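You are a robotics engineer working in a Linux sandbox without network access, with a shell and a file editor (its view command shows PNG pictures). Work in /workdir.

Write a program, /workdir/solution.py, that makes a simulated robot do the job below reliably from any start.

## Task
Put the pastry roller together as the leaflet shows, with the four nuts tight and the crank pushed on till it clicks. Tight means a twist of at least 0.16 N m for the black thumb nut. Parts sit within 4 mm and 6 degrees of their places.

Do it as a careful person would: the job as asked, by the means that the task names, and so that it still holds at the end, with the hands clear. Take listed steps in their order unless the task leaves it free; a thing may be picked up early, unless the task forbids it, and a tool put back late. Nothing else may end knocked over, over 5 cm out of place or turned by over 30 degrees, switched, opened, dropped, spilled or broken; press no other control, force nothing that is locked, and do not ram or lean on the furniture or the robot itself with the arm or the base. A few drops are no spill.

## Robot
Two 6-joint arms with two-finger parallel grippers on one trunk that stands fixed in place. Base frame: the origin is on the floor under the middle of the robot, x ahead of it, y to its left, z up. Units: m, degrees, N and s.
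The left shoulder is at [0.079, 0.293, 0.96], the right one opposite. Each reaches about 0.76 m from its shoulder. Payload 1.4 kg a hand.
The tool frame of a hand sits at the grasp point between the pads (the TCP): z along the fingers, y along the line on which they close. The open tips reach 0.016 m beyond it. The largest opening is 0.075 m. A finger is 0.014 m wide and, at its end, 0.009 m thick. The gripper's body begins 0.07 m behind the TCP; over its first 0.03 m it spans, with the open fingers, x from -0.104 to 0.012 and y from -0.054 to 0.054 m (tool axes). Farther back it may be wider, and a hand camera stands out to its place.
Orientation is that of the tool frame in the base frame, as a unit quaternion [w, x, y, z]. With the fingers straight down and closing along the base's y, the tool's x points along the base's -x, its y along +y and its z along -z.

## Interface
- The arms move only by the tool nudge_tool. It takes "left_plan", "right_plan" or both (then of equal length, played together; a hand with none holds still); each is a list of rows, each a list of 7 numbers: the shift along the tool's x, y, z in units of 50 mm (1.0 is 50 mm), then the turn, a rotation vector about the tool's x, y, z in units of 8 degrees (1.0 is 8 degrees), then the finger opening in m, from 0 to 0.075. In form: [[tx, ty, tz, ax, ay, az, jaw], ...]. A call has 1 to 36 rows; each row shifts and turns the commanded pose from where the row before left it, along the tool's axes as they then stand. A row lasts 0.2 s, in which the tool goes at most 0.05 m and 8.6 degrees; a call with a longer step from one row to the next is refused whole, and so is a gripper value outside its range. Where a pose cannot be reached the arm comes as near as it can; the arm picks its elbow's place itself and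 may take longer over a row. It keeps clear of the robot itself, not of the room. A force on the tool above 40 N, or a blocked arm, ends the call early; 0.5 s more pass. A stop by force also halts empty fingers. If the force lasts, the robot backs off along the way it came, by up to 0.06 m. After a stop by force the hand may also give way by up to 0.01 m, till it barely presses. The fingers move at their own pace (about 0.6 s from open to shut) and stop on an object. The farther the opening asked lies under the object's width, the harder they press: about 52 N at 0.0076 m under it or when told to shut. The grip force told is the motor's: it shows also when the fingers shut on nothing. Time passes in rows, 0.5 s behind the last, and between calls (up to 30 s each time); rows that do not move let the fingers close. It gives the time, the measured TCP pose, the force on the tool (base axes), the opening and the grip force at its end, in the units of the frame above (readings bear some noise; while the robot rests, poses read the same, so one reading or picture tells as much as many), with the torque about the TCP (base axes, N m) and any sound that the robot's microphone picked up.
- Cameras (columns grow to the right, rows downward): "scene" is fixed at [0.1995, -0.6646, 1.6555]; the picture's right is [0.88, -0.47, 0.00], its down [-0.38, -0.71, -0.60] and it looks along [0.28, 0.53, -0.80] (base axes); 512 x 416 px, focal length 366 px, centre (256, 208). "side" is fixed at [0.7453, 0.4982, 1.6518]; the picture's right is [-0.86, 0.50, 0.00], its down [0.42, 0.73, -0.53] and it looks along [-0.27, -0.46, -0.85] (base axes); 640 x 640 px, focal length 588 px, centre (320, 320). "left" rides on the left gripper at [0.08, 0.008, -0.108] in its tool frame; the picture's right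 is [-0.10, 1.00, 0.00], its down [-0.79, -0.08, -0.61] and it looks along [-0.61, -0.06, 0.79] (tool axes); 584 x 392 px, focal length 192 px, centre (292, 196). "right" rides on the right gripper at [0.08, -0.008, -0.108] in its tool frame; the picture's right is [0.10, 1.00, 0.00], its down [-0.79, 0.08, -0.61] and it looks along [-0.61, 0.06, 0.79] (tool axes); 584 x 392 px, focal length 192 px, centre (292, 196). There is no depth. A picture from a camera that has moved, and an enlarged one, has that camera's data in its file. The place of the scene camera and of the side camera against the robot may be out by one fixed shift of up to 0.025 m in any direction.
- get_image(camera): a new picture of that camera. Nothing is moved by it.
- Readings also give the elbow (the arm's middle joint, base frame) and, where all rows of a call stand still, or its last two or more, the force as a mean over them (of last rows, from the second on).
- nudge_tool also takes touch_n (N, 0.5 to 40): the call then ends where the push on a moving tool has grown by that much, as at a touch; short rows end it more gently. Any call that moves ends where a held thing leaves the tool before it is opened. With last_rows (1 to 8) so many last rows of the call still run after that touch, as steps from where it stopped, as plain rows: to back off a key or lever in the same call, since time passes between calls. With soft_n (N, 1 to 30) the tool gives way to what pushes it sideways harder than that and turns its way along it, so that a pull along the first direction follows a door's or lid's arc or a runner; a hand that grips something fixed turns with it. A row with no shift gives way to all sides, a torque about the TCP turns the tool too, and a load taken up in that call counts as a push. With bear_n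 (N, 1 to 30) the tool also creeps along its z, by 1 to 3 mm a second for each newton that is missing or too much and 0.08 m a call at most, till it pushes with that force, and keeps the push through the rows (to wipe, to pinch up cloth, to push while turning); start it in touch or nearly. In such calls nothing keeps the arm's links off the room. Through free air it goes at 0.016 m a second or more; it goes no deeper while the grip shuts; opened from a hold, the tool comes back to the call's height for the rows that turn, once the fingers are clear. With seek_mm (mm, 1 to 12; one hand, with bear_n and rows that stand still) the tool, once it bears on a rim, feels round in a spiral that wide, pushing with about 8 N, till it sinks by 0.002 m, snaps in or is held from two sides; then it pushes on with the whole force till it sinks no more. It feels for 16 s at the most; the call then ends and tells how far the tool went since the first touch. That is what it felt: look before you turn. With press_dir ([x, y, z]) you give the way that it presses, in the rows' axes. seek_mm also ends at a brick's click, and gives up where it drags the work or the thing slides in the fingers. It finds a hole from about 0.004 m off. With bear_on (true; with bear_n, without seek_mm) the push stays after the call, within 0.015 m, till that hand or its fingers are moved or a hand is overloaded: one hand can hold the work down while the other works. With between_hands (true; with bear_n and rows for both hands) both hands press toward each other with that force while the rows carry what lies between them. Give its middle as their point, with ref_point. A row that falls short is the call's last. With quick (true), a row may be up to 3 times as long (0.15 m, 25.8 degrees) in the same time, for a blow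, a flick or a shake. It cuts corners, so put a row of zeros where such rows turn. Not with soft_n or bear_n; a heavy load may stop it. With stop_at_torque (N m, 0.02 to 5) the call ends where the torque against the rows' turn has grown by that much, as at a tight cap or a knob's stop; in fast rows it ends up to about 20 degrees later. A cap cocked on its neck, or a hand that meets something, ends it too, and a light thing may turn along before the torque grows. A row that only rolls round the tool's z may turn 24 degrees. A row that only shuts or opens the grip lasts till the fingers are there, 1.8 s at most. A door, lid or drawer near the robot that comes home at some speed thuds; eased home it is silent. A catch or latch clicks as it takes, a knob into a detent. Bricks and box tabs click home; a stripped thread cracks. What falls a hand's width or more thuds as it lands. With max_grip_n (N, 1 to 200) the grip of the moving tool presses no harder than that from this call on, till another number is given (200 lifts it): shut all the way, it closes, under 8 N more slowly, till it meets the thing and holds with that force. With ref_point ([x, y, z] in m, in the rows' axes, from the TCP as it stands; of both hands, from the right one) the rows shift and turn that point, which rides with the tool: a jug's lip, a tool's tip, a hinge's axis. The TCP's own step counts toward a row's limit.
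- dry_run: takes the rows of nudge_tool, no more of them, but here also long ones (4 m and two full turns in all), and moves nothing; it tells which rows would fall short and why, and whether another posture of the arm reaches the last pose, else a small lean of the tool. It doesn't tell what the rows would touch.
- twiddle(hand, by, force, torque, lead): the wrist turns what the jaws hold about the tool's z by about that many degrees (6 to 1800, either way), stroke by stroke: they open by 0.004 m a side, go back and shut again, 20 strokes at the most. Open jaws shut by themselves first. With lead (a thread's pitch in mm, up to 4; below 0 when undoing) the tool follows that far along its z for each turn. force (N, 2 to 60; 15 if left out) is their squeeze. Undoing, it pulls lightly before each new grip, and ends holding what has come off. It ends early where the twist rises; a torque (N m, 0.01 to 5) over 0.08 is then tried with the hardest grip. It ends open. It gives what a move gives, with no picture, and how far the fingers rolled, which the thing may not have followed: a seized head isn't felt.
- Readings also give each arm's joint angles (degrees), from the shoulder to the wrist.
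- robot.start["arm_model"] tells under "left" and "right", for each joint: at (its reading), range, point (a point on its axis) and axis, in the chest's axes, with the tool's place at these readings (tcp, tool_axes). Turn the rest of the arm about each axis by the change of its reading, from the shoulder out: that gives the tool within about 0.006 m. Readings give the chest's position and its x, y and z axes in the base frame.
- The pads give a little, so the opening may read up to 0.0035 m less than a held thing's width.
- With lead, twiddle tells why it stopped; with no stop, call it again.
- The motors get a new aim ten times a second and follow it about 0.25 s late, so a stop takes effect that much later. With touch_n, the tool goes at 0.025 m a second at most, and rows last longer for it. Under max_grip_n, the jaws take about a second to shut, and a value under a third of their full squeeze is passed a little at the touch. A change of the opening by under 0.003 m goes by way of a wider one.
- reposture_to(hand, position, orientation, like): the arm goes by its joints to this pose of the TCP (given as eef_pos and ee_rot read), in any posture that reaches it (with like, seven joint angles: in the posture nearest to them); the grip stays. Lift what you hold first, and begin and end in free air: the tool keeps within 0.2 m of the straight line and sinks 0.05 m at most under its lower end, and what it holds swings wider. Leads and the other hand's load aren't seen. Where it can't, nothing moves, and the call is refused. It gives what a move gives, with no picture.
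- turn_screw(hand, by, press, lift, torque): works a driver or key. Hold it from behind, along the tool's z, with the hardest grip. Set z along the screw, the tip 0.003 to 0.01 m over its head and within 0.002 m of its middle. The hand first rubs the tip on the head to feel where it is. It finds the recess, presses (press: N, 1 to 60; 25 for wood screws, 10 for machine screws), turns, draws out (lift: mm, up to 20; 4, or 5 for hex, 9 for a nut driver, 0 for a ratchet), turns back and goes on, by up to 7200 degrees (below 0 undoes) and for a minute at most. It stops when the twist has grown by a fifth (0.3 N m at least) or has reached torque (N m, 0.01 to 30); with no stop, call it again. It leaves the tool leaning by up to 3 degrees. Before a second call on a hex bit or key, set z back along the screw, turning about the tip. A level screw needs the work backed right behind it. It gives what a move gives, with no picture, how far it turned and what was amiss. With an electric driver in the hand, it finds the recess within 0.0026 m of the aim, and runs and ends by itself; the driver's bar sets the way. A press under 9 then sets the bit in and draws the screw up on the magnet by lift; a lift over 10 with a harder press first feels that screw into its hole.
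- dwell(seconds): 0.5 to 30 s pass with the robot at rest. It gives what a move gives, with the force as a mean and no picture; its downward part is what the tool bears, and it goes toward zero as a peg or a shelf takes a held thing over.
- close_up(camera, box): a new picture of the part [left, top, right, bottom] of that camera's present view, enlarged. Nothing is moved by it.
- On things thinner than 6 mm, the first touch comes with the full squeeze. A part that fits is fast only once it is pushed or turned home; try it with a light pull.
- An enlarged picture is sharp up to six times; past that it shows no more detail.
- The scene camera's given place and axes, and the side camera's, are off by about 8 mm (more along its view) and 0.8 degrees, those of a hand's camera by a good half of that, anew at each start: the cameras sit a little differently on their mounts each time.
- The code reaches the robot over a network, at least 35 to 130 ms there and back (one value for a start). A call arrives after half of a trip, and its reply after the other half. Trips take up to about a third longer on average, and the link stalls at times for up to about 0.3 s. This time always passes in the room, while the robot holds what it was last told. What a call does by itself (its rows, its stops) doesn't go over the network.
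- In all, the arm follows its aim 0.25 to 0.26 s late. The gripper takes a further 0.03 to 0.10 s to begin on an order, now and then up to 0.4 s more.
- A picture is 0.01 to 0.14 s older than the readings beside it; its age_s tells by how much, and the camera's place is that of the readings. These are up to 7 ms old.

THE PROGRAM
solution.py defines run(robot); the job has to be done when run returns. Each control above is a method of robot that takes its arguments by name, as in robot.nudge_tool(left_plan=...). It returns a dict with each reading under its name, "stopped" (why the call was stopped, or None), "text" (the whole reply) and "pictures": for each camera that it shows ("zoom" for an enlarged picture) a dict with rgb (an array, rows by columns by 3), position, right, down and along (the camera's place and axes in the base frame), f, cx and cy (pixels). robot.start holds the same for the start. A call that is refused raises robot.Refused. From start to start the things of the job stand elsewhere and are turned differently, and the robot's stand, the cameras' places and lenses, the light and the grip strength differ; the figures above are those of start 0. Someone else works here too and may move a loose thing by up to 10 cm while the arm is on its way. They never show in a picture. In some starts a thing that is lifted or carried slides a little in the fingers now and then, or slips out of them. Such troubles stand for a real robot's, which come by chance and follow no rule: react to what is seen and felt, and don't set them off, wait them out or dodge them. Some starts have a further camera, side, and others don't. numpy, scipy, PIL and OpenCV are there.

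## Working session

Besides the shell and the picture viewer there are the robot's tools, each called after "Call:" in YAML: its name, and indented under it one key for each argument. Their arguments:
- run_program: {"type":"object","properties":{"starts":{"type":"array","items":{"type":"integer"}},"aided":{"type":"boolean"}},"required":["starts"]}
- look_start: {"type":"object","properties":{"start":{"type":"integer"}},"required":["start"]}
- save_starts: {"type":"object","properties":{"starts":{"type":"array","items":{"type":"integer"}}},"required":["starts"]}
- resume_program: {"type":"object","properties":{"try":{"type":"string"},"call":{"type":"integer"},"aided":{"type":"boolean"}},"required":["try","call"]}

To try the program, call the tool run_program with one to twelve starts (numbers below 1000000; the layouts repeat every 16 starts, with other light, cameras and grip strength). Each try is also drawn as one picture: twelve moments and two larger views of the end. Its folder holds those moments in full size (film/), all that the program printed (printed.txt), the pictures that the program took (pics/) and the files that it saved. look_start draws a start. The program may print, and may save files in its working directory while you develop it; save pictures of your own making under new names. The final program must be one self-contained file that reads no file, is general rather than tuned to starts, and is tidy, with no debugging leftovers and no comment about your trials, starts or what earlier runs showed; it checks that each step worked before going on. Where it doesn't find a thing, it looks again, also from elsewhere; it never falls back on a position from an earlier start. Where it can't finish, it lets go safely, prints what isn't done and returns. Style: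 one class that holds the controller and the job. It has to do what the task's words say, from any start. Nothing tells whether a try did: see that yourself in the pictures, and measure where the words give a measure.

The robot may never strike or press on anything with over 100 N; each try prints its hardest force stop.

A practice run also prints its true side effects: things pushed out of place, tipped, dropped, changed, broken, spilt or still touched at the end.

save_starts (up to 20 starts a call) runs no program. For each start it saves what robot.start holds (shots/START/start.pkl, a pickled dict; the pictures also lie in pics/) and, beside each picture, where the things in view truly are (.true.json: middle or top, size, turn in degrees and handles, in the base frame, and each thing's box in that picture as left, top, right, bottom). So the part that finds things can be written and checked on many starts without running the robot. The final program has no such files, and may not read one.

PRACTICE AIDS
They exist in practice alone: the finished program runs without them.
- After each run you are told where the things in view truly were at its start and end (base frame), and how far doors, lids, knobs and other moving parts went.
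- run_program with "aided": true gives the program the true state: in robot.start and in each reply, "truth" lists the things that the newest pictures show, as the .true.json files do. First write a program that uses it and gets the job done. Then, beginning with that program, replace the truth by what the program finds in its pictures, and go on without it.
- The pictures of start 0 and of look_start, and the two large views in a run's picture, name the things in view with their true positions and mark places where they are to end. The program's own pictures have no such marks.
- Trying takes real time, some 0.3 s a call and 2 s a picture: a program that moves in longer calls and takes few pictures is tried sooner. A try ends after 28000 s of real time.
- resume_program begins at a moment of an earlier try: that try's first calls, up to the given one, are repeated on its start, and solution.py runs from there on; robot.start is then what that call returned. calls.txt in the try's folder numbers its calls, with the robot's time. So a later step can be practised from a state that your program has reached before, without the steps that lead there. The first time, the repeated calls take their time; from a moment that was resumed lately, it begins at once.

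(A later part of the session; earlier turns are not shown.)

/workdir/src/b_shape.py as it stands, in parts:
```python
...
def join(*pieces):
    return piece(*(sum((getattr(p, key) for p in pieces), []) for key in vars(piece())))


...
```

View /workdir/v/final_157.png

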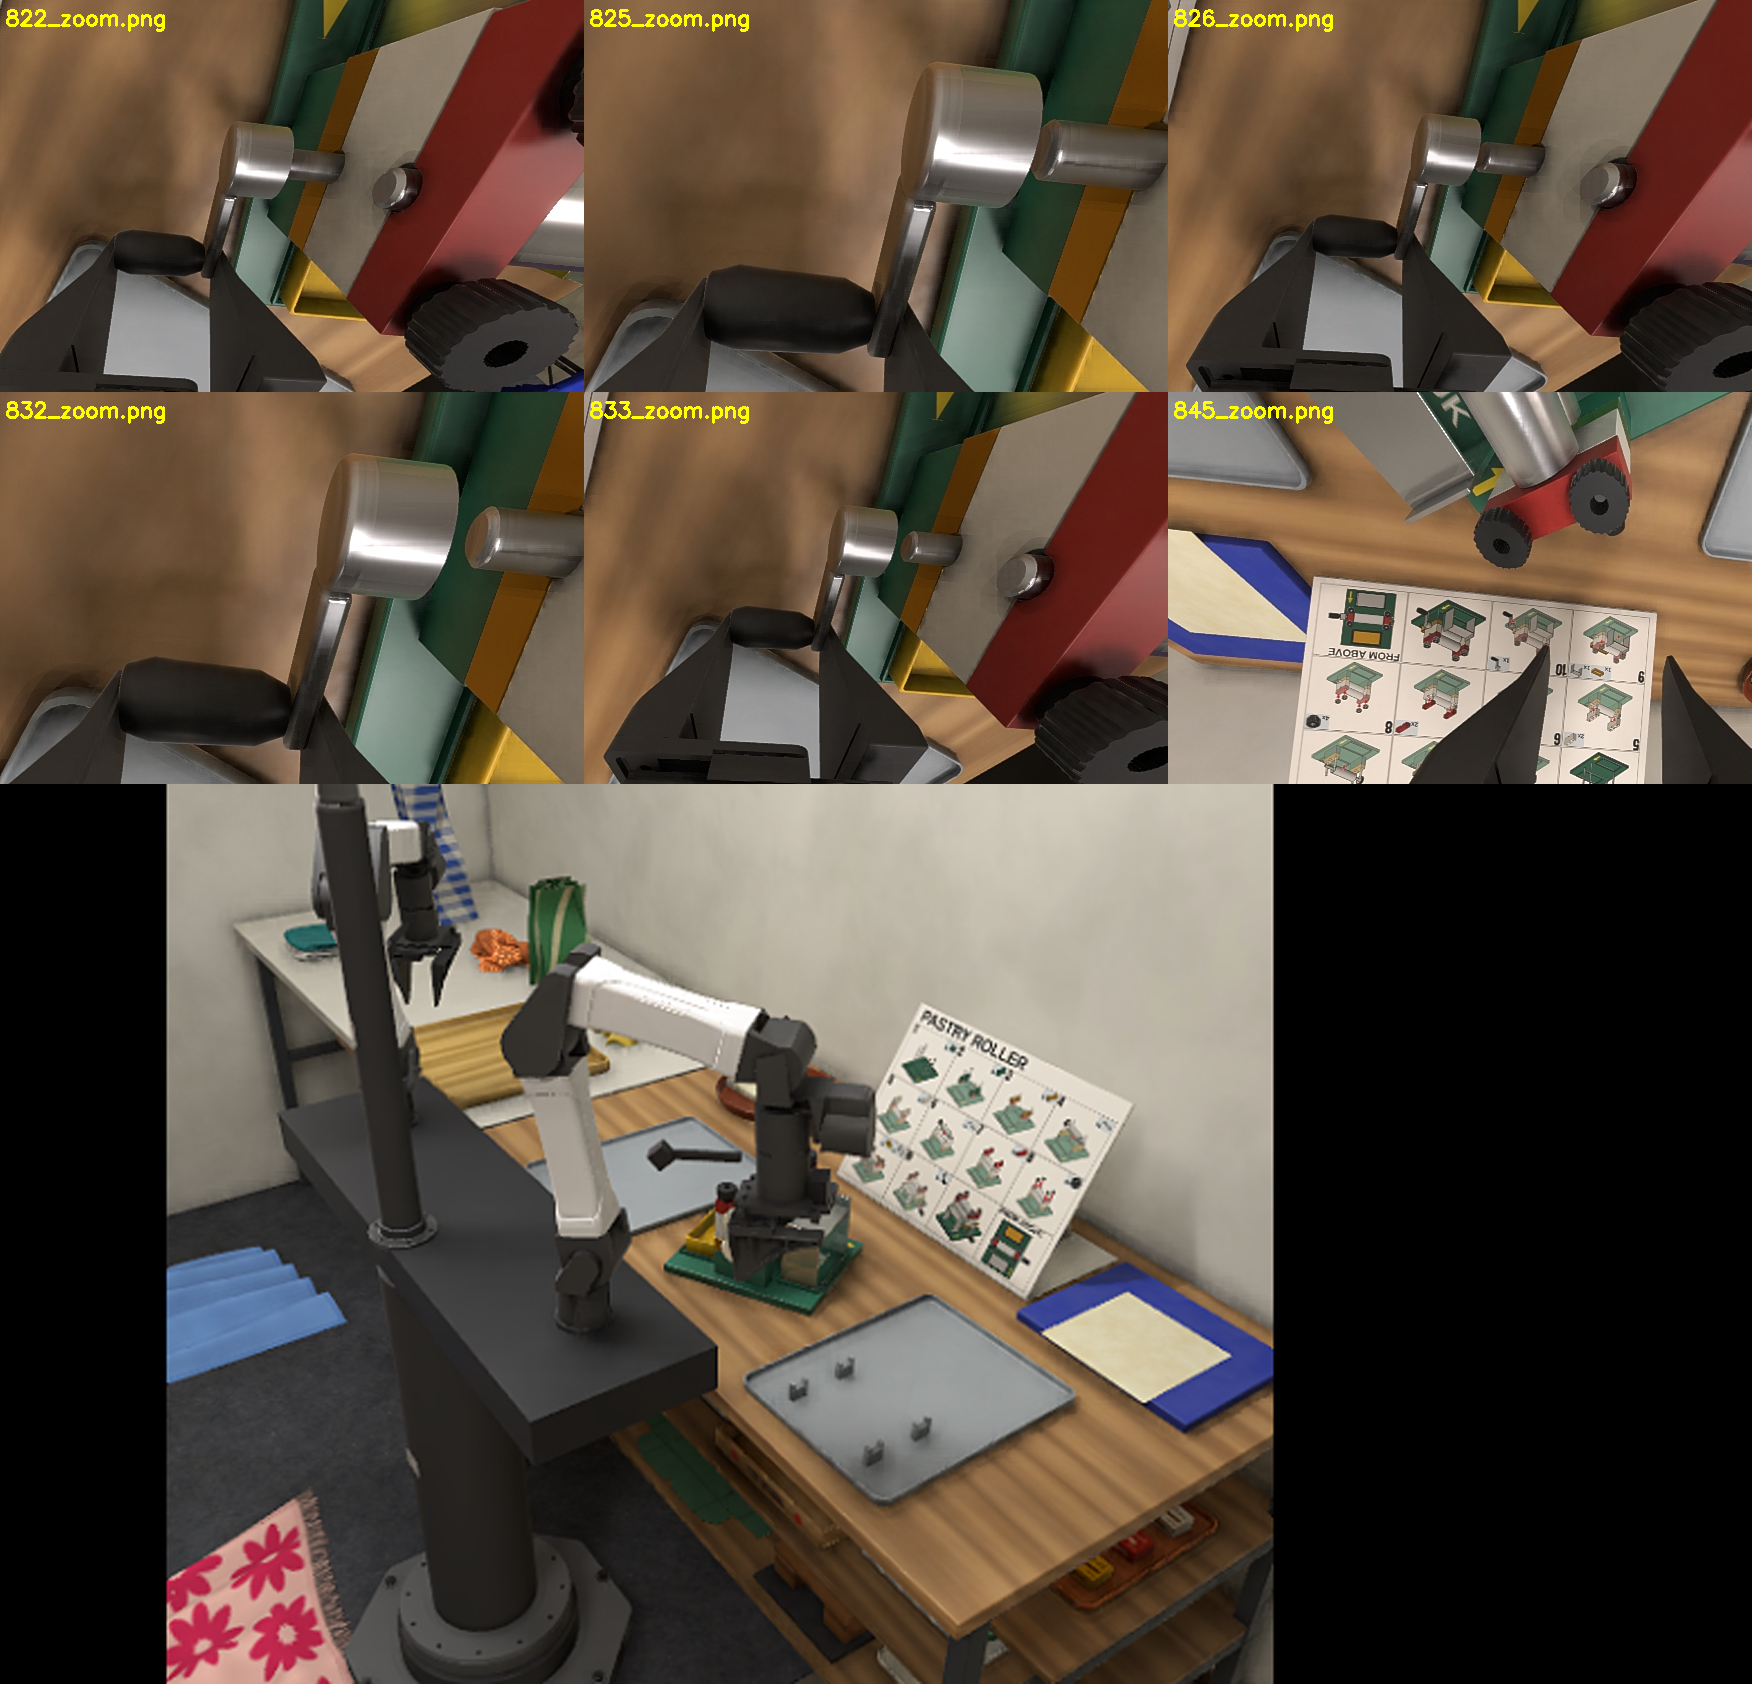

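```bash
cd /workdir; python3 - <<'EOF'
import glob
for d in sorted(glob.glob('runs/057_start*')):
    L=[l.split() for l in open(d+'/calls.txt')]; t=[float(l[1]) for l in L]
    print(d[-3:],' '.join('%.1f%s'%(t[i]-t[i-1],'' if L[i][3]=='nudge_tool' else '*') for i in range(len(L)-16,len(L))))
import cv2
im=cv2.imread('runs/057_start157/film.png')[600:]; cv2.imwrite('v/final_157b.png',cv2.resize(im,None,fx=1.4,fy=1.4,interpolation=cv2.INTER_CUBIC))
EOF
```

```text
143 1.0 0.1* 1.3* 1.8 0.9 2.5 0.8 2.5 2.5 1.6 1.1 1.3 6.2 0.2* 6.3 3.4
144 0.8 0.0* 0.4* 1.8 2.2 2.2 0.7 2.5 2.4 1.5 1.0 1.6 5.5 0.1* 6.3 3.7
145 0.9 0.1* 1.1* 1.8 2.2 2.2 0.8 2.4 2.4 1.7 1.2 1.5 3.8 0.1* 5.9 4.0
146 0.1* 0.5* 1.8 2.2 2.2 2.4 0.7 2.4 2.4 1.5 1.2 1.2 2.6 0.1* 6.7 3.7
149 1.1 0.2* 1.0* 1.0 1.7 2.2 2.3 0.9 2.5 1.6 1.1 1.6 3.9 0.1* 6.2 3.6
150 1.0 0.8 0.1* 1.2* 1.8 2.2 2.3 0.8 2.4 1.6 1.2 1.6 3.5 0.0* 5.0 3.8
153 0.0* 0.5* 1.7 2.5 2.2 0.7 2.4 1.6 1.0 1.6 8.1 1.3 3.9 0.0* 5.3 3.9
154 0.4* 1.0 0.8 0.0* 0.5* 1.7 0.8 2.3 2.4 1.5 1.2 1.1 3.7 0.0* 6.4 4.1
155 0.8 0.8 0.8 0.0* 0.5* 1.8 0.8 2.4 2.4 1.6 1.4 1.6 2.3 0.1* 6.5 4.6
157 0.0* 0.5* 1.7 2.4 2.4 2.3 0.8 2.4 2.3 1.6 1.1 1.6 7.1 0.0* 6.1 4.5
```

View /workdir/v/final_157b.png

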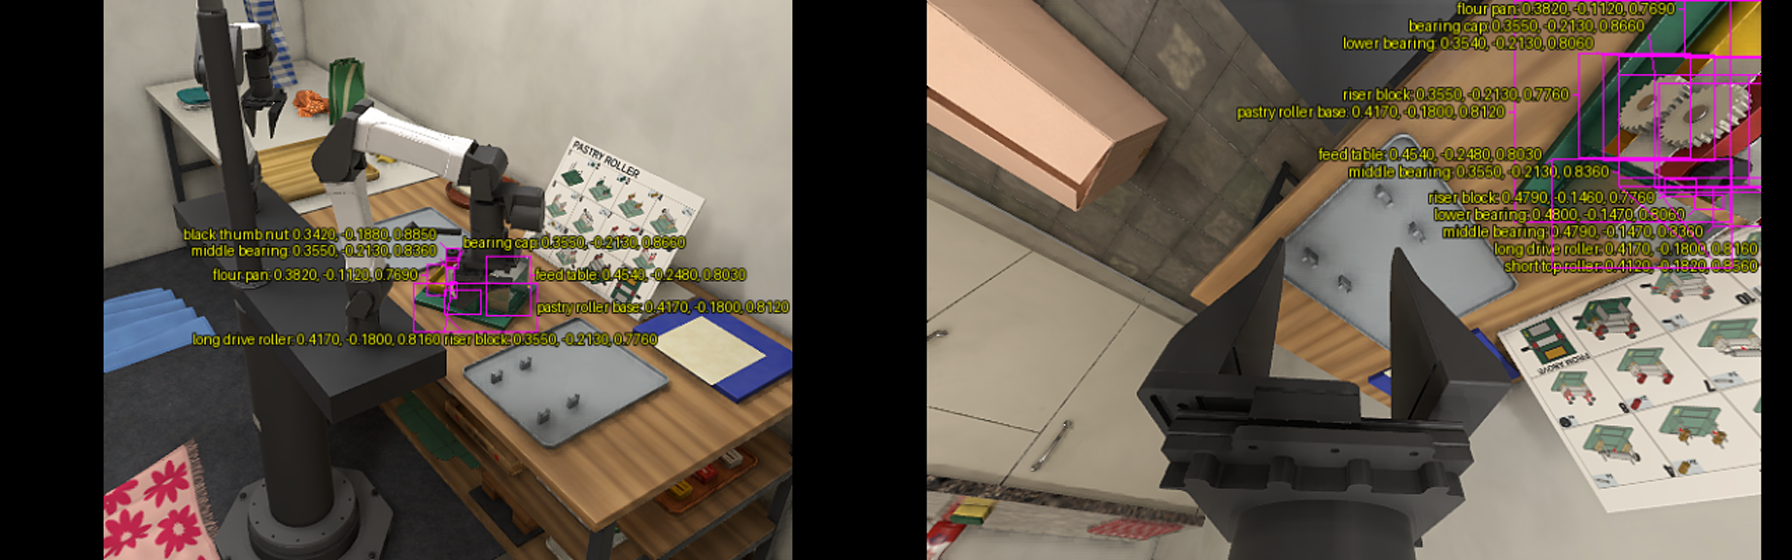

